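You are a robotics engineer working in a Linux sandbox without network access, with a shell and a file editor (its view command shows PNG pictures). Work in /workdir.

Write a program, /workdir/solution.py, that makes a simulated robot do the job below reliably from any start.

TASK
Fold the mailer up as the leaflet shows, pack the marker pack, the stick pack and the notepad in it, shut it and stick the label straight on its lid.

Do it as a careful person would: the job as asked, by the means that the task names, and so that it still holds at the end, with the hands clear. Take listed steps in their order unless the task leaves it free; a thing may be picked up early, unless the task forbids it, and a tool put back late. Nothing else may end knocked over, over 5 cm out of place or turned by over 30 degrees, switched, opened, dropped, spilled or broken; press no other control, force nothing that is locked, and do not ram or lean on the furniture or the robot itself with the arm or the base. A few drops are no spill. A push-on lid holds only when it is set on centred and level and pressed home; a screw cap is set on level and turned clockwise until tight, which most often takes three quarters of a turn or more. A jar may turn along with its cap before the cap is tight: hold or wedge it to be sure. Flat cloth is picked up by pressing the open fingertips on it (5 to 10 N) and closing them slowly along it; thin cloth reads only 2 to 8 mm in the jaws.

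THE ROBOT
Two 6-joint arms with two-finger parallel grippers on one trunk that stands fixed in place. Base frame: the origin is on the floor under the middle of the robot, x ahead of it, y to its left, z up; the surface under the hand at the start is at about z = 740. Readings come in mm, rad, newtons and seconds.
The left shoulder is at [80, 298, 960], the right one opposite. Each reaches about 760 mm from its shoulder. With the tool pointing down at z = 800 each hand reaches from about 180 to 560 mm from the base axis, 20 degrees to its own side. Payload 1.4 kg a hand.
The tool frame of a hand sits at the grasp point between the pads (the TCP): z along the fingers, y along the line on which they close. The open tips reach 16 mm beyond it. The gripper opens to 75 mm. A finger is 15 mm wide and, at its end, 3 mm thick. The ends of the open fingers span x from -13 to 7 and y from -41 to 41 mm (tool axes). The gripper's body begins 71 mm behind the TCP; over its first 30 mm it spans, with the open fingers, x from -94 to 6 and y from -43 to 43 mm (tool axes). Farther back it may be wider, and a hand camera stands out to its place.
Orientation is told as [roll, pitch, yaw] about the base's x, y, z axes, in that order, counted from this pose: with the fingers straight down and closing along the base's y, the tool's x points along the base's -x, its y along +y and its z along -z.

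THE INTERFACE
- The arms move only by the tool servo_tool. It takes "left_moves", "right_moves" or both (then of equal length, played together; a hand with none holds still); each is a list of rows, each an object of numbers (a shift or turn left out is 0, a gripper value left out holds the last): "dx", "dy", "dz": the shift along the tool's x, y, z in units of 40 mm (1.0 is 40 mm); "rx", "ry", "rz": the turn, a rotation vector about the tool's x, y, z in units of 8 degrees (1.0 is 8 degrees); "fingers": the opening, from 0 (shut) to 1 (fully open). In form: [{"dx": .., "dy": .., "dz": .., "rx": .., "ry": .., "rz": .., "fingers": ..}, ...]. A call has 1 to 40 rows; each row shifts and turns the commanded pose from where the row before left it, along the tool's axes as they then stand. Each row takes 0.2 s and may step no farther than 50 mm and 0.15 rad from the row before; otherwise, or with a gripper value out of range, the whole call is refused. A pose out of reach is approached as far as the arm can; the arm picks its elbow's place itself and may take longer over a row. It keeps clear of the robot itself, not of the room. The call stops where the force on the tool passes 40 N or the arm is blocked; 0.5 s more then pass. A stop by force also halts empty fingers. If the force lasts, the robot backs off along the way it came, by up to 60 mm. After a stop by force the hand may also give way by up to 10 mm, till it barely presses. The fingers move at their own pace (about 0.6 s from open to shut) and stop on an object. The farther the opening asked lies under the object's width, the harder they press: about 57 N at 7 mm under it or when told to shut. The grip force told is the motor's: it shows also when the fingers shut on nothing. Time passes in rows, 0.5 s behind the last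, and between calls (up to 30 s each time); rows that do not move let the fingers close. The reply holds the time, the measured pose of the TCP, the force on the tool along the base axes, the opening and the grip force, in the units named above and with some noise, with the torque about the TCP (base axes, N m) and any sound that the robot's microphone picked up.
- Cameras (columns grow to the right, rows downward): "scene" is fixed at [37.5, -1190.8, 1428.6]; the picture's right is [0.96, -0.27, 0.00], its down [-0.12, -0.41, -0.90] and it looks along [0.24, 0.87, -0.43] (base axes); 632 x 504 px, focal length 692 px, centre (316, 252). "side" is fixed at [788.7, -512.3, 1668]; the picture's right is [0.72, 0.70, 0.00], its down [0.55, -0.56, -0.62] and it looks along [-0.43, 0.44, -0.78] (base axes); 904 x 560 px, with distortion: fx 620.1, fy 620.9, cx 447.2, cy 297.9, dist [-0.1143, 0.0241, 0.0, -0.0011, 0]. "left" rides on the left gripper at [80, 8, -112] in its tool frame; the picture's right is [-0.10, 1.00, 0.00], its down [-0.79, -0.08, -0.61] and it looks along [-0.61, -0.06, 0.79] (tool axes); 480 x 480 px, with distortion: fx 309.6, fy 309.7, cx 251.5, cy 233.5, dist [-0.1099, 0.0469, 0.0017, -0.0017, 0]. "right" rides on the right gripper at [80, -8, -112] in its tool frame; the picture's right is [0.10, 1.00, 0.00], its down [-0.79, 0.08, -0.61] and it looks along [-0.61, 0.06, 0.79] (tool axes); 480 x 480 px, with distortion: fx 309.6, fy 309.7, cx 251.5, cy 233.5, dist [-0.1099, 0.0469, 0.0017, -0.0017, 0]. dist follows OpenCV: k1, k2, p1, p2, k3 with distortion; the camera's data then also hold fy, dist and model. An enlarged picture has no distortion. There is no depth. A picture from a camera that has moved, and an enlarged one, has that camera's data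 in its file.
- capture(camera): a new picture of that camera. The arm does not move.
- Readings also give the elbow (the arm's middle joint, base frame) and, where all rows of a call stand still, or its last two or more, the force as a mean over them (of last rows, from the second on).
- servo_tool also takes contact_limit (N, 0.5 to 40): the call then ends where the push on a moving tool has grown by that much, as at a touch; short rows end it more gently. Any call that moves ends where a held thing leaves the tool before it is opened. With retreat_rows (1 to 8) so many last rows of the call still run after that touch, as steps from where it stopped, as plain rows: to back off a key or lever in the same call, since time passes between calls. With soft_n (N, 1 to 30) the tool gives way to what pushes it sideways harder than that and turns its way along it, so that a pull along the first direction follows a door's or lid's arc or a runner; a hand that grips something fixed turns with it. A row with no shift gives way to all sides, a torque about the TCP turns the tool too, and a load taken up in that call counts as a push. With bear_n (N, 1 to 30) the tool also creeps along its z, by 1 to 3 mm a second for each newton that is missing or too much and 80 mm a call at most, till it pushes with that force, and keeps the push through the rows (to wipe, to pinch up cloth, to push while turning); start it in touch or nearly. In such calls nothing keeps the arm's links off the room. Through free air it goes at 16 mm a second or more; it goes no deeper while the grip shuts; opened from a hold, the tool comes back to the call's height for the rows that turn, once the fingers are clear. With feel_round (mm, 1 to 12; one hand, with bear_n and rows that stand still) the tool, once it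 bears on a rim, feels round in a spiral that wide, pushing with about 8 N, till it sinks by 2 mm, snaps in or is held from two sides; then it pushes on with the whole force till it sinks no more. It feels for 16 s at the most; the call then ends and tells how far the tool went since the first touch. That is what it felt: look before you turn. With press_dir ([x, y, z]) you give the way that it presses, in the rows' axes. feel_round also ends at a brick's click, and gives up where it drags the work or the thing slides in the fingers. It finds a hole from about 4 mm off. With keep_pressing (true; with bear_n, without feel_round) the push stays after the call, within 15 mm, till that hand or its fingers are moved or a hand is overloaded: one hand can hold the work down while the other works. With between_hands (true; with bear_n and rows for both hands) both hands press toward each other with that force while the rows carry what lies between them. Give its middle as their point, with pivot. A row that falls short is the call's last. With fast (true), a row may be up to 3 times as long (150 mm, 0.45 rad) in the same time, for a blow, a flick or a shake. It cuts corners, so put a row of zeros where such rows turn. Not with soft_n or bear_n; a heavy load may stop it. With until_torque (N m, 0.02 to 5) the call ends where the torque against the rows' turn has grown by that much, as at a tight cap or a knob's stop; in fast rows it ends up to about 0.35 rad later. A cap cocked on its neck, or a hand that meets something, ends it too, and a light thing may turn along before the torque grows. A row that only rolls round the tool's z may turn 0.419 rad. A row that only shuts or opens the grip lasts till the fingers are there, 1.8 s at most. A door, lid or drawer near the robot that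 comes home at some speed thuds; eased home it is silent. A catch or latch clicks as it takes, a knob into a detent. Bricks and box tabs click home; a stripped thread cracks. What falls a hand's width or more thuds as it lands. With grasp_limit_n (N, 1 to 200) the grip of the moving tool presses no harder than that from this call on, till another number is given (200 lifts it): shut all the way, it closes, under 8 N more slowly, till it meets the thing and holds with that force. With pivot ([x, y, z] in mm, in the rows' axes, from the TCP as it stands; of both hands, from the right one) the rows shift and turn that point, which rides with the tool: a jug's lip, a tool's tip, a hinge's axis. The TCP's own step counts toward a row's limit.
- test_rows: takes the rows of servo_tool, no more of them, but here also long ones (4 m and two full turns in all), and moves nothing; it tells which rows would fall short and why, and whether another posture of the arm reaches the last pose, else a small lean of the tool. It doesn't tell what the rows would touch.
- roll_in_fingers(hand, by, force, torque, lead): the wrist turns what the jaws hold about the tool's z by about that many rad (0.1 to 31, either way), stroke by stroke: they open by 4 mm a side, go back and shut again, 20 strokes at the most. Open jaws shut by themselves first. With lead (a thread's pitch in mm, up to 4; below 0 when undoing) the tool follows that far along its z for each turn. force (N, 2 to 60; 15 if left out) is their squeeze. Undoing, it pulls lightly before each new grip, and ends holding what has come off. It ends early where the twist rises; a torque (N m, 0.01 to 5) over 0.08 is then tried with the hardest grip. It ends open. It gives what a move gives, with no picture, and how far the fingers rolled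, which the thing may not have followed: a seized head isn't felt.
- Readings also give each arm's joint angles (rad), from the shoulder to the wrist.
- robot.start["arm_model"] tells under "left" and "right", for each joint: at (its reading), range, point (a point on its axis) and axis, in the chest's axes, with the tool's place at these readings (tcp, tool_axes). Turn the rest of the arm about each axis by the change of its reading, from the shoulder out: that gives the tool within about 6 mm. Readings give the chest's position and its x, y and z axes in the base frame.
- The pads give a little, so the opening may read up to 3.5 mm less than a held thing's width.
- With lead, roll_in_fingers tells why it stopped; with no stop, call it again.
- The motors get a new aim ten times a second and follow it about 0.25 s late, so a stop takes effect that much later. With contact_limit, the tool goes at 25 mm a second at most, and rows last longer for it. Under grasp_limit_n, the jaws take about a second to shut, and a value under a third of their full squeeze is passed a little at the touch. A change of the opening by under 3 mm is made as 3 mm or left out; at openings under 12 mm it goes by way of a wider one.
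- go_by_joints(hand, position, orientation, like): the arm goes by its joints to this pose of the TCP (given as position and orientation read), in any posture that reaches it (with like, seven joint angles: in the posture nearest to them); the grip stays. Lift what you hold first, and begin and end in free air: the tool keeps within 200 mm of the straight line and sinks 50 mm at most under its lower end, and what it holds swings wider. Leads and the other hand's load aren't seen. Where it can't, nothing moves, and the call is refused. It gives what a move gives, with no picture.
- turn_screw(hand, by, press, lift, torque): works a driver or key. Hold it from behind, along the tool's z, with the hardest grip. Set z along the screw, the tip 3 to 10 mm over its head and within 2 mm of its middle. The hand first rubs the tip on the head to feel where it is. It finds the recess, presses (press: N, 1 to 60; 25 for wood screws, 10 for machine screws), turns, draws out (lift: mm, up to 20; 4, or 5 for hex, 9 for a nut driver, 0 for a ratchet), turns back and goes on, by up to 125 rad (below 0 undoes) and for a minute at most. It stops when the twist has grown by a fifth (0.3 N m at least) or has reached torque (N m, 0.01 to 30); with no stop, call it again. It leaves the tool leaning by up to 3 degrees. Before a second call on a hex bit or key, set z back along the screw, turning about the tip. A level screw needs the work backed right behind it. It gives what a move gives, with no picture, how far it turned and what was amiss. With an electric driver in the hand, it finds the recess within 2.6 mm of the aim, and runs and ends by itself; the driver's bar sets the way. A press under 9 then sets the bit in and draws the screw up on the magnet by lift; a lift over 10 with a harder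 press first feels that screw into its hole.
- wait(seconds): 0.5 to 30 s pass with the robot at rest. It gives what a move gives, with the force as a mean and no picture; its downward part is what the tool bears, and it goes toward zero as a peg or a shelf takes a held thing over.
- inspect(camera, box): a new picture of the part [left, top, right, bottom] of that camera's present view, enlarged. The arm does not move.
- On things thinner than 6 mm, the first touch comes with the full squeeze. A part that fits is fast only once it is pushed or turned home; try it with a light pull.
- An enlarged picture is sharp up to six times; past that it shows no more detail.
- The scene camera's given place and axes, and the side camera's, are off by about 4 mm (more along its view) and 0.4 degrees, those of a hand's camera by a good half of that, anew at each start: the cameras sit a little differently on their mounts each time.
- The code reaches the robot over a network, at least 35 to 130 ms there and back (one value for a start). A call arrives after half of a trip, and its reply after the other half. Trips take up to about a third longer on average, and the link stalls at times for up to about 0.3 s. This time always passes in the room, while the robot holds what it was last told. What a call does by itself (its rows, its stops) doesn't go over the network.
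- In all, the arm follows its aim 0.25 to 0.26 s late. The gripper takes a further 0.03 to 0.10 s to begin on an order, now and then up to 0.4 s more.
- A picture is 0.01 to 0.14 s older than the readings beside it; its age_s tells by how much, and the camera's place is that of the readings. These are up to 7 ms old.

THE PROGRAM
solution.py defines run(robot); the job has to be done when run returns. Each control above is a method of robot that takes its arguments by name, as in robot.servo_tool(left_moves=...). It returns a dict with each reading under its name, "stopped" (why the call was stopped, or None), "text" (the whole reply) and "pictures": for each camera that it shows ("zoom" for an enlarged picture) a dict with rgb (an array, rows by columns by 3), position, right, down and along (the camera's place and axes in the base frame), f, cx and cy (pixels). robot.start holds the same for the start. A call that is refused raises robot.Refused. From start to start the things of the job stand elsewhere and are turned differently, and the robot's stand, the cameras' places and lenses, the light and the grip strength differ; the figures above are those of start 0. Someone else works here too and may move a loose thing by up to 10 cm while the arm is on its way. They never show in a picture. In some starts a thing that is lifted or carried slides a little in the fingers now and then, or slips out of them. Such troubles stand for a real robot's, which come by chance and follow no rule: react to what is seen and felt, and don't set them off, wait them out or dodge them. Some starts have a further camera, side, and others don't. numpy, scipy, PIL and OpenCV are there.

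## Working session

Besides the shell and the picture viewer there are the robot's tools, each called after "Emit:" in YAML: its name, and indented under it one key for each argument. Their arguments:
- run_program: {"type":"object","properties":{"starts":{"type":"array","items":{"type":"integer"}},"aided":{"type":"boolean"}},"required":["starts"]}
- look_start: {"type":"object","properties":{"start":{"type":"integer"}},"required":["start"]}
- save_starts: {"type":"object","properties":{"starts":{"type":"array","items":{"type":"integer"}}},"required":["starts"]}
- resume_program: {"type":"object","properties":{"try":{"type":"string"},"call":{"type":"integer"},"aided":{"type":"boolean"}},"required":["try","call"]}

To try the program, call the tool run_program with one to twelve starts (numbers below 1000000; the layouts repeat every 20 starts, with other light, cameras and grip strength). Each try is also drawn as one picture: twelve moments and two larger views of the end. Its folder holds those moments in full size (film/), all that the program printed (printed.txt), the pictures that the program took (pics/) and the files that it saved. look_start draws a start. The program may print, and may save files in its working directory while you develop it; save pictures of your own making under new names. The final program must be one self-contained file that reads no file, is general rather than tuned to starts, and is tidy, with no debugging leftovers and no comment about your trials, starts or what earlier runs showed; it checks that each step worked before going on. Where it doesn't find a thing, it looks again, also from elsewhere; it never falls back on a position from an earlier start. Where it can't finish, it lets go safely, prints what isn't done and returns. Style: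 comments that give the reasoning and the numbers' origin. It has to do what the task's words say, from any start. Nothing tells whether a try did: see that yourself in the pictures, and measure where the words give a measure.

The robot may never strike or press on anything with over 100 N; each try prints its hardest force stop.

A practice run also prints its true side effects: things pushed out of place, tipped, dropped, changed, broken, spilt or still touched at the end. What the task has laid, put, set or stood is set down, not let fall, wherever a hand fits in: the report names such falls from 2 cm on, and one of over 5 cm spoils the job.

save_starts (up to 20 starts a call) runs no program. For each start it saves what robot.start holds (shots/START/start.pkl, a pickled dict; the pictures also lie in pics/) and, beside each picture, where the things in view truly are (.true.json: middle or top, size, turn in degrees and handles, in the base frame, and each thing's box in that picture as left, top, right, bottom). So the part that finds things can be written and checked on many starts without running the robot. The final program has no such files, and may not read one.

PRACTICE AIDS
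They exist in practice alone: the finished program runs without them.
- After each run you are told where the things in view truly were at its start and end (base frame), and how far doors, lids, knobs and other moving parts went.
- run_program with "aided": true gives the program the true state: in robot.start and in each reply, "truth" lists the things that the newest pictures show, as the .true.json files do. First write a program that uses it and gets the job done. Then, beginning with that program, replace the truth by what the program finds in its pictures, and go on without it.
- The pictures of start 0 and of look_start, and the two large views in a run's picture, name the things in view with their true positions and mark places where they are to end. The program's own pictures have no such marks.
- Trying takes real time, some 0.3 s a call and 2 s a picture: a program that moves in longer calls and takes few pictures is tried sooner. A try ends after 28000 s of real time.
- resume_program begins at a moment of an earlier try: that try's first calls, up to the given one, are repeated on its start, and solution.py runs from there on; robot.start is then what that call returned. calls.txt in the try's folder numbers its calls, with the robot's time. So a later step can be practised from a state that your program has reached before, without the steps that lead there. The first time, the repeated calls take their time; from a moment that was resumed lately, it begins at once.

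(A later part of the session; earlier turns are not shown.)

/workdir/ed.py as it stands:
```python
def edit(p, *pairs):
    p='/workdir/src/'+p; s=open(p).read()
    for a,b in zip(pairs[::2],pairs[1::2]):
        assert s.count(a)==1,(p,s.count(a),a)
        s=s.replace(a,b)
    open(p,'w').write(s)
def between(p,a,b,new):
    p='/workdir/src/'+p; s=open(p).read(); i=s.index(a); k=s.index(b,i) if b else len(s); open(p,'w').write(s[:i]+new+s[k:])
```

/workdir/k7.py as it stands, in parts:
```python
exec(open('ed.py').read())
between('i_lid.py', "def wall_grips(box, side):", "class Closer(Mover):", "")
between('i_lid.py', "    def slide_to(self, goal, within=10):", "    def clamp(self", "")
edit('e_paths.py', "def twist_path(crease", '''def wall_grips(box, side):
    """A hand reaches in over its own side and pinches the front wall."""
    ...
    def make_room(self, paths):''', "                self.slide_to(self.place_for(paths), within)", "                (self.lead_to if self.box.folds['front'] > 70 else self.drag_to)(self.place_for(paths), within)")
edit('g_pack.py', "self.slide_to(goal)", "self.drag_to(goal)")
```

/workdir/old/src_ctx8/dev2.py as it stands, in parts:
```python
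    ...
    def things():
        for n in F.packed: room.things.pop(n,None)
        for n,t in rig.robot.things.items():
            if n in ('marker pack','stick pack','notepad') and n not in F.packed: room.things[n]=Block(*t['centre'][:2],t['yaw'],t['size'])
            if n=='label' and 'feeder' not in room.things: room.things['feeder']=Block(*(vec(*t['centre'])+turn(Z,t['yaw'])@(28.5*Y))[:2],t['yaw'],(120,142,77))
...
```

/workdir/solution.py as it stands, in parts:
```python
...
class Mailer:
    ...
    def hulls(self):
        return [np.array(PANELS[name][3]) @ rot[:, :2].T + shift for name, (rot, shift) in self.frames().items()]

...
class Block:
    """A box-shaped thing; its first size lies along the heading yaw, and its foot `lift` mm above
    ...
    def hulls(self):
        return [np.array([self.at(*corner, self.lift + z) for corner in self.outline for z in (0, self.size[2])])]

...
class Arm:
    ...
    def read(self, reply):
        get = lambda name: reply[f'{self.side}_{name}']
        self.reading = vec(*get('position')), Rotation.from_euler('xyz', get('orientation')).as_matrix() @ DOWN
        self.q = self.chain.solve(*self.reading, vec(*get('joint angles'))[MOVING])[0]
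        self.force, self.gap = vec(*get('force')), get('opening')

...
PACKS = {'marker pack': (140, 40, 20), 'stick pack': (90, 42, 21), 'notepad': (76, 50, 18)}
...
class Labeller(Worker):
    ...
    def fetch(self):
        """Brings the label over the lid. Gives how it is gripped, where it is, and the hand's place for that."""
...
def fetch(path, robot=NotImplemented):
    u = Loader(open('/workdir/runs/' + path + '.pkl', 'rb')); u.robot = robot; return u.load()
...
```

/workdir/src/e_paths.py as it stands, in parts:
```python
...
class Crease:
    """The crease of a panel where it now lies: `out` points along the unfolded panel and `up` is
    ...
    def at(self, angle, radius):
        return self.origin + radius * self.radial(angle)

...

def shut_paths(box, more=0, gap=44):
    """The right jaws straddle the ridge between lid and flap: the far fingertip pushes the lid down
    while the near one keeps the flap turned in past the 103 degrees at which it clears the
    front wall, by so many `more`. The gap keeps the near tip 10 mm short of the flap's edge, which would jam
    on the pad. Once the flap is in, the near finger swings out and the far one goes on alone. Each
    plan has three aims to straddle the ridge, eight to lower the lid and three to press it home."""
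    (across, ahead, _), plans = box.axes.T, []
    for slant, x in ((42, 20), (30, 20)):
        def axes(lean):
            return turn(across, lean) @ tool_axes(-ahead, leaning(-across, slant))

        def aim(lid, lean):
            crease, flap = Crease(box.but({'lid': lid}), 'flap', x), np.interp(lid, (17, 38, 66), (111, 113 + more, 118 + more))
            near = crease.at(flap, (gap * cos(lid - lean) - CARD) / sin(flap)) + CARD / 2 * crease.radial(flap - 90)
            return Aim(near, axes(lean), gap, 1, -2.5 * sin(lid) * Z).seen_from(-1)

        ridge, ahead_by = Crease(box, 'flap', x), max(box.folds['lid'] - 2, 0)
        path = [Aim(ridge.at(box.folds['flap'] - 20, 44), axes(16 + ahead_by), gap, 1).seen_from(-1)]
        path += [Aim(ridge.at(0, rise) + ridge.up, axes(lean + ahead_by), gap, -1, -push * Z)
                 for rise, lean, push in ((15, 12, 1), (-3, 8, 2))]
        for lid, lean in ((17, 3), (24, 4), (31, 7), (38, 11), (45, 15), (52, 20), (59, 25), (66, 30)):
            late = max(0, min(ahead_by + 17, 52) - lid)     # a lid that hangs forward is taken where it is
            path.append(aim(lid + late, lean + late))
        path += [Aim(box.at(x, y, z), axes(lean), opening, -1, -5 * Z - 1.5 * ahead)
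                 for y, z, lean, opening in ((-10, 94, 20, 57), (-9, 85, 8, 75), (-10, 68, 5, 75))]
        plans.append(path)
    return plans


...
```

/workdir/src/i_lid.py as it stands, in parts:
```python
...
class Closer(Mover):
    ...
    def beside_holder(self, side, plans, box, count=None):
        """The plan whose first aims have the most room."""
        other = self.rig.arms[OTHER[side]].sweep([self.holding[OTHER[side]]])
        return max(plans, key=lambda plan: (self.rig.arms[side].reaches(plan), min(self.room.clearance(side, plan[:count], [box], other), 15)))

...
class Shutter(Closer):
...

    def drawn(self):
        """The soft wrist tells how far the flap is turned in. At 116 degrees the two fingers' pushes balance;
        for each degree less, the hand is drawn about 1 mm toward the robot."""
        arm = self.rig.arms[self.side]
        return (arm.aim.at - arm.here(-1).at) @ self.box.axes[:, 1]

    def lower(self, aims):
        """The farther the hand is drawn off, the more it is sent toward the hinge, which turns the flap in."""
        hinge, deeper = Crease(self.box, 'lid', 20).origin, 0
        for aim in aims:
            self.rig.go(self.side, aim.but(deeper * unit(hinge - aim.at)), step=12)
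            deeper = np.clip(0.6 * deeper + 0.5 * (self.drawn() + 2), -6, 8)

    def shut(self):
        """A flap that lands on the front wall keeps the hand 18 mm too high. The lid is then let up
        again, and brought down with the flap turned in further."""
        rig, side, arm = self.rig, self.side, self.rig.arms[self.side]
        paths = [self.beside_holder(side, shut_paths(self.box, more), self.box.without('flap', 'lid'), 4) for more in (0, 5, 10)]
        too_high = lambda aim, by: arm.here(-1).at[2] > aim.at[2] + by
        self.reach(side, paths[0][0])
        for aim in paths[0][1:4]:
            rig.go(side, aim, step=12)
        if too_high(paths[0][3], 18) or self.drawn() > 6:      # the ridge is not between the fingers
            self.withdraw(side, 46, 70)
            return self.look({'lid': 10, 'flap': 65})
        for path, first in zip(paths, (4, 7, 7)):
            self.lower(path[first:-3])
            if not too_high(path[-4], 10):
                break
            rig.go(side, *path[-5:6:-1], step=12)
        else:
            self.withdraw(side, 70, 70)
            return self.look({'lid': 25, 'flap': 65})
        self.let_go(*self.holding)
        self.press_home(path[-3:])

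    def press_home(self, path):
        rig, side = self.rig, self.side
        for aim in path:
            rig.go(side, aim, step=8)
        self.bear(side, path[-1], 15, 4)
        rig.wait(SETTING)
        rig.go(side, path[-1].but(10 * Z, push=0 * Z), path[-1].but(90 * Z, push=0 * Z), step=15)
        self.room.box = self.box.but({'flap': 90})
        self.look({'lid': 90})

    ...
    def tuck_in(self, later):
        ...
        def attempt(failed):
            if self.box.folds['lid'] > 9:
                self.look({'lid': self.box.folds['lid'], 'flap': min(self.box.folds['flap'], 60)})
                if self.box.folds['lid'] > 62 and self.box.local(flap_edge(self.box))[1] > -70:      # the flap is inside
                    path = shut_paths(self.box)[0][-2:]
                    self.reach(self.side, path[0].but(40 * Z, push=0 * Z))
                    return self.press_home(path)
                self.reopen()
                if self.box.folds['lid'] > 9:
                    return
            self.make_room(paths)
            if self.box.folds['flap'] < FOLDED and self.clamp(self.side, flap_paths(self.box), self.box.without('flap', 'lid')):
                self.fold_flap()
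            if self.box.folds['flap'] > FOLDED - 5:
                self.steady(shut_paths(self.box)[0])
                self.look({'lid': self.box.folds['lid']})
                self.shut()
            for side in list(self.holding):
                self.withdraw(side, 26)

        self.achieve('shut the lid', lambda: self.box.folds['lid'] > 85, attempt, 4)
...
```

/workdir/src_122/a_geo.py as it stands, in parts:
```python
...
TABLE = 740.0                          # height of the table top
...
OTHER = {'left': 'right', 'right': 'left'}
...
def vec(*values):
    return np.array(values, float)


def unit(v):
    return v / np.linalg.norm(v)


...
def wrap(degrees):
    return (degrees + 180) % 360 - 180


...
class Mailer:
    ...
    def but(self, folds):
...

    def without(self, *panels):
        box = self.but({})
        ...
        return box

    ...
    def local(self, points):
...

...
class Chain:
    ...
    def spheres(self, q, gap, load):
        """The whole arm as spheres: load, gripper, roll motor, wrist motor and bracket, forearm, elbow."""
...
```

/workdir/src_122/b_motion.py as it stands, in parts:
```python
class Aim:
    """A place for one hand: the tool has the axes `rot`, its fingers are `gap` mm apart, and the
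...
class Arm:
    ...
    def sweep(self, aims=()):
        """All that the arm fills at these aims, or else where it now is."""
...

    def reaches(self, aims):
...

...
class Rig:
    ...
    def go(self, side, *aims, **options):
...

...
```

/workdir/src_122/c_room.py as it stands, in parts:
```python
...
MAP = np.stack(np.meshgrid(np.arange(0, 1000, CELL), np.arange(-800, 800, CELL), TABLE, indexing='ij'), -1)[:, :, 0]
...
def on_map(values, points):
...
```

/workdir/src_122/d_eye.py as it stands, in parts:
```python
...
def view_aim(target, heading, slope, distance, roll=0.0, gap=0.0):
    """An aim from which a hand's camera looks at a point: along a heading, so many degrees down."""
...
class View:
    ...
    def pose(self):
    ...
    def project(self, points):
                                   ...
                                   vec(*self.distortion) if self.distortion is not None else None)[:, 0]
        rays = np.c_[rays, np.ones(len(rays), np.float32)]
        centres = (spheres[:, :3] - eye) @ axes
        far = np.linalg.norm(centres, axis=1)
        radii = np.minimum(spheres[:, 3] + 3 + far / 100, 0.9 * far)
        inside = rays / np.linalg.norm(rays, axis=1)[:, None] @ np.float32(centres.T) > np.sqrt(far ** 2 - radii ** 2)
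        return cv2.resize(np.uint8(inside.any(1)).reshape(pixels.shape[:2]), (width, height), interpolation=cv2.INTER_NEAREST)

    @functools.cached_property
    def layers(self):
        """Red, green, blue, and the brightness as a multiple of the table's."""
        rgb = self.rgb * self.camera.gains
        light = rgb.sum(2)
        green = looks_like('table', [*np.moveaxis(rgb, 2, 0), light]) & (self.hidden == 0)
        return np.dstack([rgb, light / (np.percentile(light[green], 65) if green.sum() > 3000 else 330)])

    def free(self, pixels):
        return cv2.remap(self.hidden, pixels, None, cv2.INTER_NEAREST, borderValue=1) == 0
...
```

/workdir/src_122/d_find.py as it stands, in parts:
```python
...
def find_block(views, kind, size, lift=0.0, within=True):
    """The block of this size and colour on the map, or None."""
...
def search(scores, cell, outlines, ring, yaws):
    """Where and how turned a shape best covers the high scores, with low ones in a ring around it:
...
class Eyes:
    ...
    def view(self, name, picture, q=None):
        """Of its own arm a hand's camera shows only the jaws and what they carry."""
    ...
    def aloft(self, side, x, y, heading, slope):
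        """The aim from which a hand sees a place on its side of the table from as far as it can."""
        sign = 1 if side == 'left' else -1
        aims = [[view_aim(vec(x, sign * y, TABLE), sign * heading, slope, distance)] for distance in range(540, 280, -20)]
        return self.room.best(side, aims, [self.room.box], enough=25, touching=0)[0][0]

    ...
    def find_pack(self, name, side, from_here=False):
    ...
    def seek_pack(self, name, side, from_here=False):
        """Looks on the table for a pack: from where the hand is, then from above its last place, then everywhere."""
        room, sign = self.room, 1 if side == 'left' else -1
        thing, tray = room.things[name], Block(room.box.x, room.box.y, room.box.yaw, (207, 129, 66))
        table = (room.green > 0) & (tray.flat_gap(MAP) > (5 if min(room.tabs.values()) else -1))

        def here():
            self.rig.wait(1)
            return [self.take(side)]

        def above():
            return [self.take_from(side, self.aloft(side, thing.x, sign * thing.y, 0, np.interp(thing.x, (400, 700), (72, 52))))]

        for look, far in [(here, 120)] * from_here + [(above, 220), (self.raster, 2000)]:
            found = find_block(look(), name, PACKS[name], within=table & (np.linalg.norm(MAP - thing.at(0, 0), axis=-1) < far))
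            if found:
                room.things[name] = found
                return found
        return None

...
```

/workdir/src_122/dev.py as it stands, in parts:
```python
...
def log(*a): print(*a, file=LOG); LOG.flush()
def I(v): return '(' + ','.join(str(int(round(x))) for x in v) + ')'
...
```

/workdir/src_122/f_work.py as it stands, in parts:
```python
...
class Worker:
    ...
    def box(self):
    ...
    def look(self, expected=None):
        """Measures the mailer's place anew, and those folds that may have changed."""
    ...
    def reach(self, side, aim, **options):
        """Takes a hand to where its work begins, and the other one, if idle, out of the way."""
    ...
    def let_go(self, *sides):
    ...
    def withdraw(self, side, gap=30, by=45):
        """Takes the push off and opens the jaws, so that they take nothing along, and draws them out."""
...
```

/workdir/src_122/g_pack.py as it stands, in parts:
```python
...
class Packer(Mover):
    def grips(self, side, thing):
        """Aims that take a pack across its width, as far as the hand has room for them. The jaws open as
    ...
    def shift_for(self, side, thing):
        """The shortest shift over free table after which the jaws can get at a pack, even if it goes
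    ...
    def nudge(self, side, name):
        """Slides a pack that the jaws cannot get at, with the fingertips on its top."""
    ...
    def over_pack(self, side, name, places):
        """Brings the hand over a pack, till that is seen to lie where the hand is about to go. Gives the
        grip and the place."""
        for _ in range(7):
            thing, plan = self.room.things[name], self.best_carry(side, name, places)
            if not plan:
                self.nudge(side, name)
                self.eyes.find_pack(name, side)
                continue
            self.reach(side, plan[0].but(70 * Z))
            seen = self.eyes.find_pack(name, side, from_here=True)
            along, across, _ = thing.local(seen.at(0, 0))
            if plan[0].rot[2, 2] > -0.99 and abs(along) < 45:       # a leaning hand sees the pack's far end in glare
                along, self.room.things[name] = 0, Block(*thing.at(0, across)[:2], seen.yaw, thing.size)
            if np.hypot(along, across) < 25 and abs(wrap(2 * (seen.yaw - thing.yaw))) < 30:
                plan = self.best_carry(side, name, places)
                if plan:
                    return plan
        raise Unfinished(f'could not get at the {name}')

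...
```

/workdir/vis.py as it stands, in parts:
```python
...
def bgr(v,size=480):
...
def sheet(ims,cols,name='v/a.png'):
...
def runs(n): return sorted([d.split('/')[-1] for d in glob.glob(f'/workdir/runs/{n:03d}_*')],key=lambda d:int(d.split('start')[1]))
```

```bash
cd /workdir && sed -n 1,150p src/d_eye.py
```

```text
# ---------------------------------------------------------------- the cameras

LENS_RAY = unit(vec(-0.37, 0, 0.97))     # in tool axes: the middle of what the fingers leave free
SIDES = 10                               # no outline has more corners


def looks_like(kind, rgb):
    """Tests of colour, on red and blue against green as shares of the brightness, and on the
    brightness against that of the table. The limits lie between the values measured in pictures."""
    red, green, blue = rgb[:3]
    red, blue, light = (red - green) / (red + green + blue + 30), (blue - green) / (red + green + blue + 30), rgb[3]
    if kind == 'card':
        return np.minimum(red, 0) - blue > 0.115
    if kind == 'table':
        return np.maximum(red, blue) < -0.025
    if kind == 'notepad':
        return (red > 0.05) & (blue > -0.02) & (red > blue + 0.045)
    if kind == 'stick pack':
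        return (red > 0.01) & (blue > 0.035) & (blue > red - 0.035)
    grey = (np.maximum(red, blue) > -0.03) & (abs(red) < 0.06) & (abs(blue) < 0.06)
    return grey & {'label': light > 1.25, 'feeder': light < 1.1, 'marker pack': True}[kind]


def camera_pose(picture):
    axes = np.column_stack([picture[name] for name in ('right', 'down', 'along')])
    return vec(*picture['position']), Rotation.from_matrix(axes).as_matrix()


def view_aim(target, heading, slope, distance, roll=0.0, gap=0.0):
    """An aim from which a hand's camera looks at a point: along a heading, so many degrees down."""
    level = vec(cos(heading), sin(heading), 0)
    rot = tool_axes(np.cross(Z, level), leaning(level, 90 - slope - 21)) @ turn(LENS_RAY, roll)
    return Aim(target - distance * rot @ LENS_RAY - rot @ (vec(80, 0, -112) - 16 * Z), rot, gap)


@functools.cache
def rim(outline):
    """For a convex outline: points every 5 mm on it with their outward normals, and its sides as
    rows (normal x, normal y, distance)."""
    corners = np.array(outline, float)
    points, normals, sides = [], [], []
    for a, b in zip(corners, np.roll(corners, -1, 0)):
        normal = unit(vec(b[1] - a[1], a[0] - b[0]))
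        normal *= np.sign(normal @ (a - corners.mean(0)))
        count = int(np.linalg.norm(b - a) / 5)
        points += [a + (b - a) * (i + 0.5) / count for i in range(count)]
        normals += [normal] * count
        sides.append([*normal, normal @ a])
    flat = lambda rows: np.c_[np.reshape(rows, (-1, 2)), np.zeros(len(rows))]
    return flat(points), flat(normals), np.array(sides + sides[:1] * (SIDES - len(sides)))


class Solid:
    """A thing as convex slabs, for casting rays at it."""

    def __init__(self, thing):
        self.slabs = thing.slabs()
        self.rots, self.shifts = (np.array([slab[i] for slab in self.slabs]) for i in (0, 1))
        self.halves = vec(*[slab[3] / 2 for slab in self.slabs])

    def place(self, index, local):
        return np.einsum('nij,nj->ni', self.rots[index], local) + self.shifts[index]

    def hits(self, eye, points):
        """For each ray from the eye through a point and each slab: how far behind the point the ray
        enters the slab, in mm; inf where it misses."""
        sides = np.array([rim(slab[2])[2] for slab in self.slabs])
        faces = np.tile([[0, 0, 1.0], [0, 0, -1]], (len(sides), 1, 1))
        normals = np.concatenate([sides * (1, 1, 0), faces], 1) @ self.rots.transpose(0, 2, 1)
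        room = np.c_[sides[..., 2], self.halves, self.halves] + np.einsum('spk,sk->sp', normals, self.shifts - eye)
        depth = np.linalg.norm(points - eye, axis=1)
        rate = np.tensordot(((points - eye) / depth[:, None]).astype(np.float32), normals.astype(np.float32), (1, 2)) + 1e-9
        reach = room.astype(np.float32) / rate
        enter, leave = np.where(rate < 0, reach, 0).max(2), np.where(rate > 0, reach, np.inf).min(2)
        return np.where(enter < leave, enter - depth[:, None], np.inf)

    def edges(self, eye):
        """Points on the rims of the faces that look toward the eye, as (slab, place in the slab,
        way out of the face across the ray, whether no part of the thing lies beyond)."""
        rims = [rim(slab[2]) for slab in self.slabs]
        index = np.concatenate([np.full(len(points), i) for i, (points, _, _) in enumerate(rims)])
        local, normal = (np.vstack([own[i] for own in rims]) for i in (0, 1))
        facing = np.sign(np.einsum('sk,sk->s', eye - self.shifts, self.rots[:, :, 2]))
        local = local + np.outer((facing * self.halves)[index], Z)
        points, normal = self.place(index, local), np.einsum('nij,nj->ni', self.rots[index], normal)
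        rays = (points - eye) / np.linalg.norm(points - eye, axis=1)[:, None]
        way = np.cross(np.cross(normal, self.rots[index, :, 2]), rays)
        slant = np.linalg.norm(way, axis=1)
        way *= (np.sign((way * normal).sum(1)) / np.maximum(slant, 1e-6))[:, None]
        own = index[:, None] == np.arange(len(self.slabs))
        inside, beyond = (np.where(own, np.inf, self.hits(eye, points + step * way)).min(1) for step in (-1, 3))
        keep = (inside > -1) & (beyond > 8) & (slant > 0.3)
        return index[keep], local[keep], way[keep], np.isinf(beyond[keep])


class Camera:
    def __init__(self, picture, arm):
        self.first, self.arm, self.seat = picture, arm, camera_pose(picture)
        self.error = np.zeros(6)        # how it sits on its mount: shift and turn in its own axes
        self.gains = np.ones(3, np.float32)        # what takes the colour cast out of its pictures
        if arm:
            (position, axes), (tcp, rot) = self.seat, arm.reading
            self.seat = rot.T @ (position - tcp), rot.T @ axes


class View:
    """One picture, and where its camera truly stood: for a hand's camera, at the joint angles q."""

    posed = None, None      # the errors that the pose was last reckoned for, and that pose

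    def __init__(self, camera, picture, q, spheres):
        self.camera, self.rgb, self.q = camera, picture['rgb'], q
        self.lens = picture['f'], picture.get('fy', picture['f']), picture['cx'], picture['cy']
        self.distortion = picture.get('dist')
        self.play = np.zeros(6)         # how far the joints, or a fixed camera, were off for this picture alone
        self.errors = [camera.error, self.play] + ([camera.arm.error] if camera.arm else [])
        self.hidden, self.maps = self.cover(spheres), {}

    def pose(self):
        state = np.concatenate(self.errors).tobytes()
        if state != self.posed[0]:
            camera, (position, axes), error = self.camera, self.camera.seat, self.camera.error + self.play
            if camera.arm:
                tcp, rot = camera.arm.chain.off_by(camera.arm.error).pose(self.q + self.play)
                position, axes, error = tcp + rot @ position, rot @ axes, camera.error
            self.posed = state, (position + axes @ error[:3], axes @ turn(error[3:]))
        return self.posed[1]

    def project(self, points):
        eye, axes = self.pose()
        x, y, z = np.moveaxis((points - eye) @ axes, -1, 0)
        x, y = (np.clip(value / np.maximum(z, 1e-3), -1.2, 1.2) for value in (x, y))
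        if self.distortion is not None:
            k1, k2, p1, p2, k3 = self.distortion
            r = x * x + y * y
            gain = 1 + r * (k1 + r * (k2 + r * k3))
            x, y = x * gain + 2 * p1 * x * y + p2 * (r + 2 * x * x), y * gain + p1 * (r + 2 * y * y) + 2 * p2 * x * y
        return np.stack([self.lens[0] * x + self.lens[2], self.lens[1] * y + self.lens[3]], -1).astype(np.float32)

    def cover(self, spheres):
        """The part of the picture that these spheres may fill."""
        (eye, axes), (fx, fy, cx, cy) = self.pose(), self.lens
        height, width = self.rgb.shape[:2]
        pixels = np.float32(np.dstack(np.meshgrid(np.arange(1.5, width, 4), np.arange(1.5, height, 4))))
        rays = cv2.undistortPoints(pixels.reshape(-1, 1, 2), vec((fx, 0, cx), (0, fy, cy), (0, 0, 1)),
                                   vec(*self.distortion) if self.distortion is not None else None)[:, 0]
        rays = np.c_[rays, np.ones(len(rays), np.float32)]
        centres = (spheres[:, :3] - eye) @ axes
```

```bash
cd /workdir && sed -n 150,205p src/d_eye.py; cat vis.py | head -30; cat > t9.py <<'P'
OFFLINE=True
exec(open('solution.py').read())
import sys
rig,room,eyes,spy=fetch('123_start175/cp_lay')
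rec=fetch('123_start175/rec')
vs=[v for v in rec if 165<=v.n<=220]
print([(v.n,v.name) for v in vs])
tiles=[]
for v in vs[1:5]+vs[5:9:3]:
    im=v.rgb.copy(); m=v.map('marker pack') if hasattr(v,'map') else None
    t=v.things['marker pack']; b=Block(654,225,-46,PACKS['marker pack']) if v.n>172 else Block(614,168,-47,PACKS['marker pack'])
    cv2.polylines(im,[cv2.convexHull(np.int32(v.project(b.hulls()[0])))],True,(255,0,0),1)
    tiles.append(im)
cv2.imwrite('v/m.png',np.vstack([np.hstack(tiles[:3]),np.hstack(tiles[3:6])])[...,::-1])
P
export OMP_NUM_THREADS=1 OPENBLAS_NUM_THREADS=1; python3 t9.py
```

```text
        centres = (spheres[:, :3] - eye) @ axes
        far = np.linalg.norm(centres, axis=1)
        radii = np.minimum(spheres[:, 3] + 3 + far / 100, 0.9 * far)
        inside = rays / np.linalg.norm(rays, axis=1)[:, None] @ np.float32(centres.T) > np.sqrt(far ** 2 - radii ** 2)
        return cv2.resize(np.uint8(inside.any(1)).reshape(pixels.shape[:2]), (width, height), interpolation=cv2.INTER_NEAREST)

    def layers(self):
        """Red, green, blue, and the brightness as a multiple of the table's."""
        rgb = self.rgb * self.camera.gains
        light = rgb.sum(2)
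        green = looks_like('table', [*np.moveaxis(rgb, 2, 0), light]) & (self.hidden == 0)
        return np.dstack([rgb, light / (np.percentile(light[green], 65) if green.sum() > 3000 else 330)])

    def free(self, pixels):
        return cv2.remap(self.hidden, pixels, None, cv2.INTER_NEAREST, borderValue=1) == 0

    def colours(self, points):
        """The layers at a 2-D array of points, and whether nothing of the robot is before them."""
        pixels = self.project(points)
        layers = cv2.remap(self.layers, pixels, None, cv2.INTER_LINEAR, borderMode=cv2.BORDER_REPLICATE)
        return np.moveaxis(layers, 2, 0), self.free(pixels)

    def votes(self, kind, points):
        """1 for the points that have the colour of this kind, -1 for the others, 0 for unseen ones."""
        rgb, free = self.colours(points)
        return free * (np.float32(2) * looks_like(kind, rgb) - 1)

    def overlap(self, kind, hulls):
        """How much more of this kind than of others the hulls of these sets of points cover, in pixels of
        a picture of half the size and without distortion."""
        (eye, axes), (fx, fy, cx, cy) = self.pose(), self.lens
        if kind not in self.maps:
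            v, u = np.mgrid[:len(self.rgb):2, :self.rgb.shape[1]:2]
            self.maps[kind] = self.votes(kind, eye + np.stack([(u - cx) / fx, (v - cy) / fy, np.ones(u.shape)], -1) @ axes.T)
        mask = np.zeros(self.maps[kind].shape, np.uint8)
        for points in hulls:
            ahead = (points - eye) @ axes
            pixels = ahead[:, :2] / np.maximum(ahead[:, 2:], 20) * (fx, fy) + (cx, cy)
            cv2.fillConvexPoly(mask, cv2.convexHull(np.int32(pixels * 8)), 1, shift=4)
        return self.maps[kind][mask > 0].sum()

    def match(self, solid, reach, inner=False):
        """Looks across each edge of the mailer, so many mm each way, for the nearest step from card
        to something else; with `inner` also, where card lies behind card, for a step in brightness.
        Gives the edge points in sight and the steps' offsets (nan: none)."""
        eye, _ = self.pose()
        index, local, way, clear = solid.edges(eye)
        points = solid.place(index, local)
        seen = (clear | inner) & self.free(self.project(points[None]))[0] if len(points) else clear
        index, local, way, points, clear = (part[seen] for part in (index, local, way, points, clear))
        if not len(points):
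            return index, local, way, np.zeros(0)
        pixel = np.linalg.norm(points - eye, axis=1).mean() / self.lens[0]
        step = max(pixel, 0.5, reach / 25)
        offsets = step * np.arange(-int(reach / step) - 5, int(reach / step) + 6)
import glob,types
OFFLINE=True
for f in sorted(glob.glob('/workdir/src/[a-c]_*.py'))+['/workdir/src/d_eye.py','/workdir/src/d_find.py']+sorted(glob.glob('/workdir/src/[e-k]_*.py'))+['/workdir/src/dev.py']: exec(compile(open(f).read(),f,'exec'))
def bgr(v,size=480):
    im=v.rgb[:,:,::-1].copy(); im[v.hidden>0,0]=np.minimum(255,im[v.hidden>0,0].astype(int)+60)
    k=size/im.shape[1]; return cv2.resize(im,None,fx=k,fy=k,interpolation=cv2.INTER_AREA if k<1 else cv2.INTER_CUBIC),k
def dots(im,k,pix,col,r=14):
    for p in pix: cv2.circle(im,tuple(int(x*16) for x in (p+.5)*k-.5),r,col,-1,cv2.LINE_AA,4)
def draw(v,thing=None,reach=3,size=480,text=''):
    im,k=bgr(v,size)
    if thing is not None:
        s=Solid(thing); i,l,w,f=v.match(s,reach)[:4]; pix=v.project(s.place(i,l))
        dots(im,k,pix[np.isnan(f)],(0,0,255)); dots(im,k,pix[abs(f)<1.5],(255,255,255)); dots(im,k,pix[abs(f)>=1.5],(255,0,255))
    out=np.zeros((size,size,3),np.uint8); out[:min(size,im.shape[0])]=im[:size]; cv2.putText(out,text,(3,14),0,.5,(0,255,255),1); return out
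def sheet(ims,cols,name='v/a.png'):
    ims=ims+[ims[0]*0]*(-len(ims)%cols); cv2.imwrite('/workdir/'+name,np.vstack([np.hstack(ims[i:i+cols]) for i in range(0,len(ims),cols)]))
def runs(n): return sorted([d.split('/')[-1] for d in glob.glob(f'/workdir/runs/{n:03d}_*')],key=lambda d:int(d.split('start')[1]))
[(167, 'left'), (170, 'left'), (186, 'left'), (189, 'left'), (192, 'left'), (195, 'left'), (198, 'left'), (201, 'left'), (205, 'right'), (208, 'right'), (211, 'right'), (214, 'right'), (217, 'right')]
```

View /workdir/v/m.png

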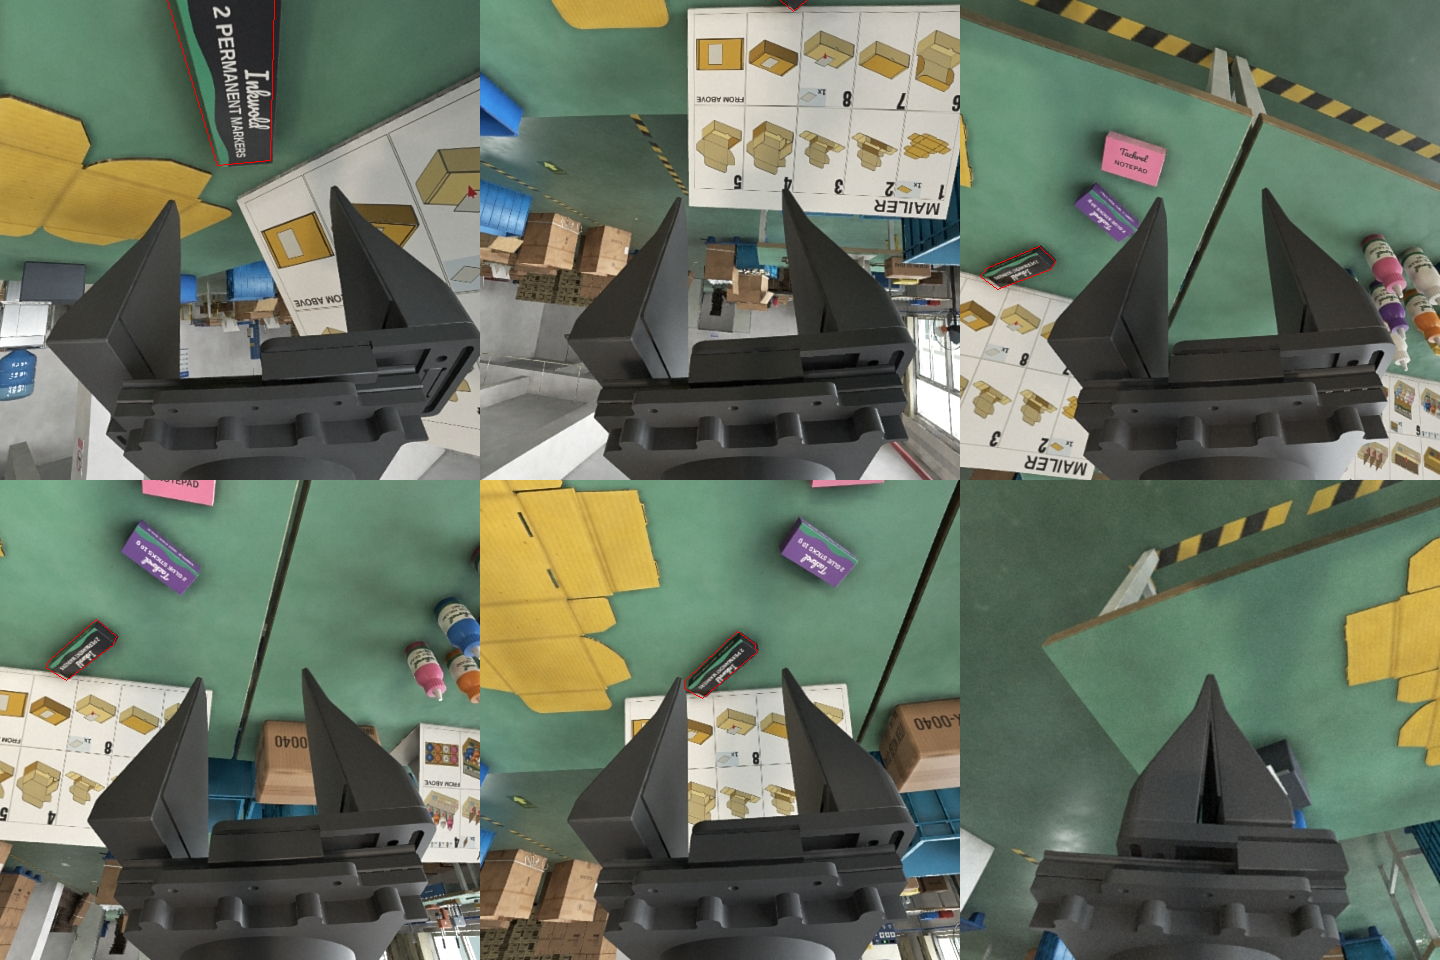

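```bash
cd /workdir && python3 - <<'P'
exec(open('ed.py').read())
between('d_eye.py','    def cover(self, spheres):','    @functools.cached_property\n    def layers',
'''    def mask(self, test):
        """The pixels whose rays, as rows of unit vectors in the base frame, pass a test; tried at every fourth."""
        (fx, fy, cx, cy), (height, width) = self.lens, self.rgb.shape[:2]
        pixels = np.float32(np.dstack(np.meshgrid(np.arange(1.5, width, 4), np.arange(1.5, height, 4))))
        rays = cv2.undistortPoints(pixels.reshape(-1, 1, 2), vec((fx, 0, cx), (0, fy, cy), (0, 0, 1)),
                                   vec(*self.distortion) if self.distortion is not None else None)[:, 0]
        rays = np.float32(np.c_[rays, np.ones(len(rays))] @ self.pose()[1].T)
        passed = np.uint8(test(rays / np.linalg.norm(rays, axis=1)[:, None])).reshape(pixels.shape[:2])
        return cv2.resize(passed, (width, height), interpolation=cv2.INTER_NEAREST)

    def cover(self, spheres):
        """The part of the picture that these spheres may fill."""
        centres = spheres[:, :3] - self.pose()[0]
        far = np.linalg.norm(centres, axis=1)
        radii = np.minimum(spheres[:, 3] + 3 + far / 100, 0.9 * far)
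        return self.mask(lambda rays: (rays @ np.float32(centres.T) > np.sqrt(far ** 2 - radii ** 2)).any(1))

    def confine(self, cells, height):
        """Hides all that is not seen to lie over these cells of the map at this height."""
        eye = self.pose()[0]
        spots = lambda rays: eye + rays * (TABLE + height - eye[2]) / np.minimum(rays[:, 2:], -0.01)
        self.hidden |= self.mask(lambda rays: ~on_map(cells, spots(rays)))
        return self

''')
edit('d_find.py',
"""        aims = [[view_aim(vec(x, sign * y, TABLE), sign * heading, slope, distance)] for distance in range(540, 280, -20)]
""","""        aims = [[view_aim(vec(x, sign * y, TABLE), sign * heading, slope - flatter, distance)]
                for flatter in (0, 6, 12) for distance in range(540, 280, -20)]
""",
"""            found = find_block(look(), name, PACKS[name], within=table""",
"""            # The white leaflet beyond the table's green would pass for the marker pack in glare.
            views = [view.confine(room.green > 0, PACKS[name][2]) for view in look()]
            found = find_block(views, name, PACKS[name], within=table""")
edit('g_pack.py',
"""                self.nudge(side, name)
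                self.eyes.find_pack(name, side)
                continue
""","""                try:
                    self.nudge(side, name)
                finally:        # one that seems hemmed in may have been moved, or seen wrongly
                    self.eyes.find_pack(name, side)
                continue
""")
edit('e_paths.py',
"def shut_paths(box, more=0, gap=44):","def shut_paths(box, more=0, nearer=0, gap=44):",
"""        path += [Aim(ridge.at(0, rise) + ridge.up, axes(lean + ahead_by), gap, -1, -push * Z)
                 for rise, lean, push in ((15, 12, 1), (-3, 8, 2))]
""","""        path += [Aim(ridge.at(0, rise) + (nearer - behind) * ridge.up, axes(lean + ahead_by), gap, -1, -push * Z)
                 for rise, behind, lean, push in ((15, 0, 12, 1), (-3, 2, 8, 2))]
""")
between('i_lid.py','    def drawn(self):','    def press_home',
'''    def lower(self, aims):
        """The soft wrist tells how far the flap is turned in. At 116 degrees the two fingers' pushes balance;
        for each degree less, the hand is drawn about 1 mm toward the robot, and so is sent toward the hinge."""
        arm, hinge, deeper = self.rig.arms[self.side], Crease(self.box, 'lid', 20).origin, 0
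        for aim in aims:
            drawn = (arm.aim.at - arm.here(-1).at) @ self.box.axes[:, 1]
            deeper = np.clip(0.6 * deeper + 0.5 * (drawn + 2), -6, 8)
            self.rig.go(self.side, aim.but(deeper * unit(hinge - aim.at)), step=12)

    def shut(self, nearer):
        """A finger that lands on the ridge, or a flap that lands on the front wall, keeps the hand 18 mm too
        high. In the latter case the lid is let up again, and brought down with the flap turned in further."""
        rig, side, arm, rest = self.rig, self.side, self.rig.arms[self.side], self.box.without('flap', 'lid')
        paths = [self.beside_holder(side, shut_paths(self.box, more, nearer), rest, 4) for more in (0, 5, 10)]
        too_high = lambda aim, by: arm.here(-1).at[2] > aim.at[2] + by
        self.reach(side, paths[0][0])
        for aim in paths[0][1:4]:
            rig.go(side, aim, step=12)
        if too_high(paths[0][3], 18):
            self.withdraw(side, 46, 70)
            return self.look({'lid': 10, 'flap': 65})
        for path, first in zip(paths, (4, 7, 7)):
            self.lower(path[first:-3])
            if not too_high(path[-4], 10):
                break
            rig.go(side, *path[-5:6:-1], step=12)
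        else:
            self.withdraw(side, 70, 70)
            return self.look({'lid': 25, 'flap': 65})
        self.let_go(*self.holding)
        self.press_home(path[-3:])

''')
edit('i_lid.py',
"        other = self.rig.arms[OTHER[side]].sweep([self.holding[OTHER[side]]])\n",
"        other = self.rig.arms[OTHER[side]].sweep([self.holding[OTHER[side]]]) if OTHER[side] in self.holding else None\n",
"""                self.shut()
            for side in list(self.holding):
                self.withdraw(side, 26)
""","""                self.shut((0, 5, -4, 8)[failed])        # a hand that is off would miss the same way again
                self.let_go(*self.holding)
""")
P
cat > t9.py <<'P'
exec(open('vis.py').read())
rig,room,eyes,spy=fetch('123_start175/cp_lay')
rec=fetch('123_start175/rec')
vs=[v for v in rec if 188<=v.n<=220]
name='marker pack'
print(find_block(vs,name,PACKS[name],within=room.green>0).__dict__)
for v in vs: v.maps={}; v.confine(room.green>0,20)
for sub in (vs,vs[:1],vs[1:2],vs[2:3]):
    f=find_block(sub,name,PACKS[name],within=room.green>0); print(f and (f.x,f.y,f.yaw))
sheet([bgr(v)[0] for v in vs[:3]],3)
for x,y in ((618,172),(654,225),(700,330),(400,500)):
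    a=eyes.aloft('left',x,y,0,np.interp(x,(400,700),(72,52))); print(x,y,rig.arms['left'].reaches([a]),a.at)
rig,room,eyes,spy=fetch('123_start175/cp_walls')
p=Packer(rig,room,eyes); thing=Block(654,225,-46,PACKS[name])
with room.without(name): print(len(p.grips('left',thing)),p.shift_for('left',thing))
P
export OMP_NUM_THREADS=1 OPENBLAS_NUM_THREADS=1; python3 t9.py; grep -B12 "Broke off" runs/123_start177/log.txt | cut -c1-140
```

```text
{'x': np.float64(708.625), 'y': np.float64(198.25), 'yaw': np.float64(150.5), 'size': array([140.,  40.,  20.]), 'lift': 0.0}
(np.float64(664.0), np.float64(227.5), np.float64(142.0))
(np.float64(659.75), np.float64(229.0), np.float64(144.0))
(np.float64(665.125), np.float64(228.625), np.float64(138.5))
(np.float64(657.25), np.float64(228.625), np.float64(138.0))
618 172 True [ 409.8  172.  1049.5]
654 225 True [ 419.9  225.  1055.6]
700 330 True [ 449.4  330.  1042.7]
400 500 True [368.8 500.  931.6]
1 [-46.2  19.1   0. ]
  .#916 travel r(114,-99,266) e(1,1,0) F(0,2,1) o47    > 
 #920 look3 [429,18,-75] e(-3,0)-0.1 sh0.74 lid=5+2 flap=65-2
  .#921 withdraw l(-100,-35,67) e(-1,-4,1) F(0,0,1) o26    > at=(436,13,-77,0) flap=64
  .#922 withdraw l(-129,-25,103) e(-3,-2,1) F(0,1,-2) o26    > 
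  .#923 travel l(-102,-35,94) e(-4,-5,1) F(1,0,2) o0    > 
  .#924 press l(-99,-35,66) e(-1,-5,1) F(0,0,2) o0    > 
  .#925 press l(-106,-32,60) e(-8,-2,-8) F(-1,0,6) o0    > 
  .#926 press l(-119,-33,42) e(-20,-3,-23) F(0,-1,2) o0    > 
  .#927 let_go l(-121,-31,102) e(-2,2,0) F(1,1,-2) o0    > 
  .#929 travel l(-112,64,230) e(-6,-2,-4) F(-3,-5,-2) o0    > 
  .#932 travel r(114,10,236) e(3,1,1) F(0,-6,-2) o47    > 
 #936 look4 [436,13,-77] e(-3,0)-0.1 sh0.84 lid=5+1
!! Broke off: 'left' ^^^^^^^^^^^^^^^^^^^^^^^^^^^^^^^^^^^^^^^^^^^^^^^^^^^^^^^^^
```

View /workdir/v/a.png

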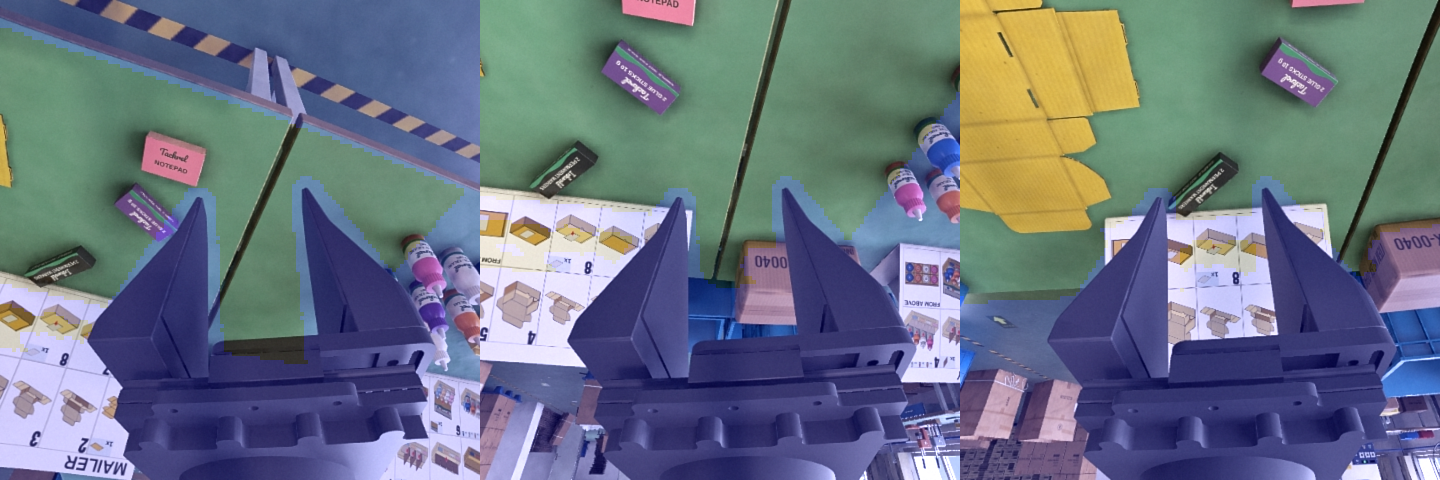

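```bash
cd /workdir && python3 - <<'P'
exec(open('ed.py').read())
edit('d_eye.py',
"""    return grey & {'label': light > 1.25, 'feeder': light < 1.1, 'marker pack': True}[kind]
""","""    if kind == 'marker pack':       # black, or white with glare; as paper is white too, that counts for less
        return grey * np.where(light < 1.25, 1, 0.65).astype(np.float32)
    return grey & (light > 1.25 if kind == 'label' else light < 1.1)
""",
'''    def confine(self, cells, height):
        """Hides all that is not seen to lie over these cells of the map at this height."""
        eye = self.pose()[0]
        spots = lambda rays: eye + rays * (TABLE + height - eye[2]) / np.minimum(rays[:, 2:], -0.01)
''','''    def confine(self, cells):
        """Hides all that is not seen against these cells of the map."""
        eye = self.pose()[0]
        spots = lambda rays: eye + rays * (TABLE - eye[2]) / np.minimum(rays[:, 2:], -0.01)
''')
edit('d_find.py',"view.confine(room.green > 0, PACKS[name][2])","view.confine(room.green > 0)")
P
cat > t9.py <<'P'
exec(open('vis.py').read())
import re
new_looks=looks_like
def old_looks(kind,rgb):
    r=new_looks(kind,rgb); return r>0 if kind=='marker pack' else r
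def err(f,t): return 'NONE' if not f else I((*Block(*t['centre'][:2],t['yaw'],(1,1,1)).local(f.at(0,0))[:2],wrap(2*(f.yaw-t['yaw']))/2))
for run in runs(122)+runs(123):
    rig,room,eyes,spy=fetch(run+'/cp_survey'); rec=fetch(run+'/rec'); out=[]
    for n,name in re.findall(r'#(\d+) (marker pack|stick pack|notepad) (?:seen|NOT)',open(f'runs/{run}/log.txt').read()):
        v=[v for v in rec if v.n<=int(n)][-1]
        if v.name!='left': v=[v for v in rec if v.n<=int(n) and v.name=='left'][-2]
        t=v.things[name]; within=(room.green>0)&(np.linalg.norm(MAP[...,:2]-t['centre'][:2],axis=-1)<120)
        looks_like=old_looks; a=err(find_block([v],name,PACKS[name],within=within),t)
        looks_like=new_looks; v.maps={}; vars(v).pop('layers',None); b=err(find_block([v.confine(room.green>0)],name,PACKS[name],within=within),t)
        if a!=b: out.append(f'{name[0]}{a}>{b}')
    print(run[4:],' '.join(out))
P
export OMP_NUM_THREADS=1 OPENBLAS_NUM_THREADS=1; time python3 t9.py
```

```text
start122 
start142 
start158 
start160 
start161 m(0,5,1)>(0,6,2)
start163 m(4,10,-1)>(4,9,-1) m(13,-2,-1)>(10,-1,-2)
start164 
start165 
start166 
start167 
start168 
start174 
start122 
start142 
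start169 
start170 
start171 
start172 
start173 m(1,7,4)>(1,7,6)
start174 
start175 
start176 s(1,3,6)>(1,3,0)
start177 m(4,3,3)>(3,3,3)
start179 
real	1m3.574s
user	1m2.972s
sys	0m0.406s
```

```bash
cd /workdir && cat > t9.py <<'P'
exec(open('vis.py').read())
rig,room,eyes,spy=fetch('123_start175/cp_lay')
rec=fetch('123_start175/rec')
vs=[v for v in rec if 188<=v.n<=220]
name='marker pack'
for v in vs: v.maps={}; v.confine(room.green>0)
for sub in (vs,vs[:1],vs[1:2],vs[2:3]):
    f=find_block(sub,name,PACKS[name],within=room.green>0); print(f and I((f.x,f.y,f.yaw)))
# jumps of things between successive recorded views
for run in sum([runs(n) for n in (119,122,123)],[]):
    try: views=sorted(fetch(run+'/rec')+[l['views'][0] for l in fetch(run+'/looks')],key=lambda v:v.n); spy0=fetch(run+'/cp_survey')[3]
    except Exception as e: continue
    last={k:t['centre'] for k,t in spy0.things.items()}; out=[]
    txt=open(f'runs/{run}/log.txt').read()
    for name in PACKS:
        m=re.search(rf'#(\d+) {name} (seen \((\S+)\)|NOT)',txt)
        v=[v for v in views if m and v.n<=int(m[1])]
        if v:
            d=np.linalg.norm(vec(*v[-1].things[name]['centre'])-last[name])
            if d>8: out.append(f'{name} {d:.0f} at #{m[1]}')
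    if out: print(run,out)
P
export OMP_NUM_THREADS=1 OPENBLAS_NUM_THREADS=1; time python3 t9.py; grep -B6 -A6 "NOT FOUND" runs/122_start161/log.txt | cut -c1-120;  grep -l " o0 " /dev/null; grep -E "carry l.* o0 " runs/1[12]?_*/log.txt | cut -c1-100
```

```text
(660,229,141)
(658,232,142)
(652,235,140)
(657,229,138)
  .#701 travel r(473,-148,280) e(1,-1,1) F(-2,-2,-3) o0    > 
  .#704 travel r(469,5,303) e(-2,5,0) F(-1,-4,-2) o0    > 
  .#707 travel r(258,-13,308) e(-1,0,0) F(0,-4,-5) o0    > 
  .#710 travel r(261,-157,262) e(-2,-2,-1) F(-1,3,1) o0    > 
  .#713 travel r(132,-18,318) e(-4,1,-1) F(2,-3,-2) o0    > 
  .#716 travel r(336,-101,193) e(-1,4,3) F(0,0,1) o0    > 
 #716 stick pack NOT FOUND
== stick done, call 716, 1610s real, cpu 173, clock 1322
  .#717 travel l(-420,-196,73) e(-1,-1,-3) F(-1,3,0) o73    > 
 #719 notepad seen (261,434,130) err (-5,4,0) z9 t0
  .#720 travel l(-422,-201,41) e(1,-3,0) F(0,1,2) o73    > 
  .#725 touch left 1.6
  .#726 carry l(-422,-199,6) e(0,-2,0) F(-2,0,-2) o73    > 
runs/119_start154/log.txt:  .#531 carry l(-308,149,12) e(2,-4,2) F(-1,-1,-2) o0    > 
runs/119_start158/log.txt:  .#122 carry l(-293,-107,7) e(2,-4,2) F(0,1,0) o0    > 
runs/123_start175/log.txt:  .#180 carry l(-259,167,11) e(1,-1,1) F(1,1,-2) o0    > Traceback (most recent call last):
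  File "/workdir/t9.py", line 13, in <module>
    last={k:t['centre'] for k,t in spy0.things.items()}; out=[]
            ~^^^^^^^^^^
KeyError: 'centre'

real	0m5.998s
user	0m5.486s
sys	0m0.465s
```

```bash
cd /workdir && sed -i "s/last={k:t\['centre'\] for k,t in spy0.things.items()}/last={k:t['centre'] for k,t in spy0.things.items() if k in PACKS}/" t9.py && export OMP_NUM_THREADS=1 OPENBLAS_NUM_THREADS=1; python3 t9.py | tail -n +5; for x in "154 531" "158 122"; do set -- $x; grep -B5 -A7 "#$2 carry" runs/119_start$1/log.txt | cut -c1-120; done; grep -B14 "NOT FOUND" runs/122_start161/log.txt | grep -v travel | cut -c1-120;  grep "in tray" runs/122_start161/log.txt
```

```text
122_start158 ['stick pack 54 at #602']
122_start161 ['stick pack 48 at #125']
122_start165 ['notepad 59 at #653']
122_start174 ['marker pack 56 at #534']
123_start171 ['marker pack 56 at #611']
123_start172 ['stick pack 81 at #699']
123_start174 ['marker pack 52 at #535']
123_start176 ['marker pack 54 at #531', 'notepad 54 at #653']
123_start177 ['notepad 54 at #716']
  .#518 travel l(-311,149,81) e(0,-3,2) F(0,0,2) o75    > 
 #520 stick pack seen (579,340,14) err (4,0,-3) z10 t0
  .#521 travel l(-309,151,46) e(0,-2,2) F(0,0,2) o75    > 
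  .#529 touch left 3.1
  .#530 carry l(-308,151,11) e(1,-2,1) F(0,1,-2) o75    > 
  .#531 carry l(-308,149,12) e(2,-4,2) F(-1,-1,-2) o0    > 
  .#533 carry l(-307,151,14) e(2,-2,4) F(0,3,-1) o49    > 
  .#534 carry l(-302,125,86) e(2,-1,0) F(0,3,-2) o49    > 
  .#535 travel l(-310,35,271) e(1,0,2) F(0,-5,-3) o49    > 
 #537 stick pack seen (576,265,14) err (-1,3,0) z10 t0
  .#538 travel l(-238,154,81) e(-2,-1,2) F(-1,-6,0) o75    > 
 #540 stick pack seen (580,260,11) err (3,-2,-3) z10 t0
  .#541 travel l(-231,154,46) e(-1,-2,2) F(-1,0,2) o75    > 
  .#111 travel l(-294,-106,74) e(3,1,-2) F(0,0,2) o75    > 
 #113 notepad seen (341,298,130) err (2,0,0) z9 t0
  .#114 travel l(-295,-106,39) e(0,-2,-2) F(0,0,2) o75    > 
  .#120 touch left 1.1
  .#121 carry l(-293,-104,6) e(2,-1,1) F(-1,0,-2) o75    > 
  .#122 carry l(-293,-107,7) e(2,-4,2) F(0,1,0) o0    > 
  .#124 carry l(-293,-106,8) e(3,-2,3) F(-1,1,-1) o57    > 
  .#125 carry l(-293,-104,86) e(3,0,1) F(-1,1,-2) o57    > 
  .#126 travel l(-290,-153,251) e(0,0,3) F(0,0,-2) o57    > 
 #128 notepad seen (410,340,129) err (-2,0,1) z9 t0
  .#129 travel l(-344,-39,74) e(1,0,-2) F(0,-1,2) o75    > 
 #131 notepad seen (414,338,128) err (2,-2,0) z9 t0
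  .#132 travel l(-340,-35,41) e(4,1,0) F(0,0,1) o75    > 
 #680 stick pack in tray true (3,-18,15) turn -1 tilt 1 seen None
 #716 stick pack NOT FOUND
 #639 marker pack in tray true (6,33,15) turn -1 tilt 4 seen (7,38) 0
 #680 stick pack in tray true (3,-18,15) turn -1 tilt 1 seen None
 #753 notepad in tray true (-4,7,36) turn 1 tilt 5 seen (-2,11) 0
```

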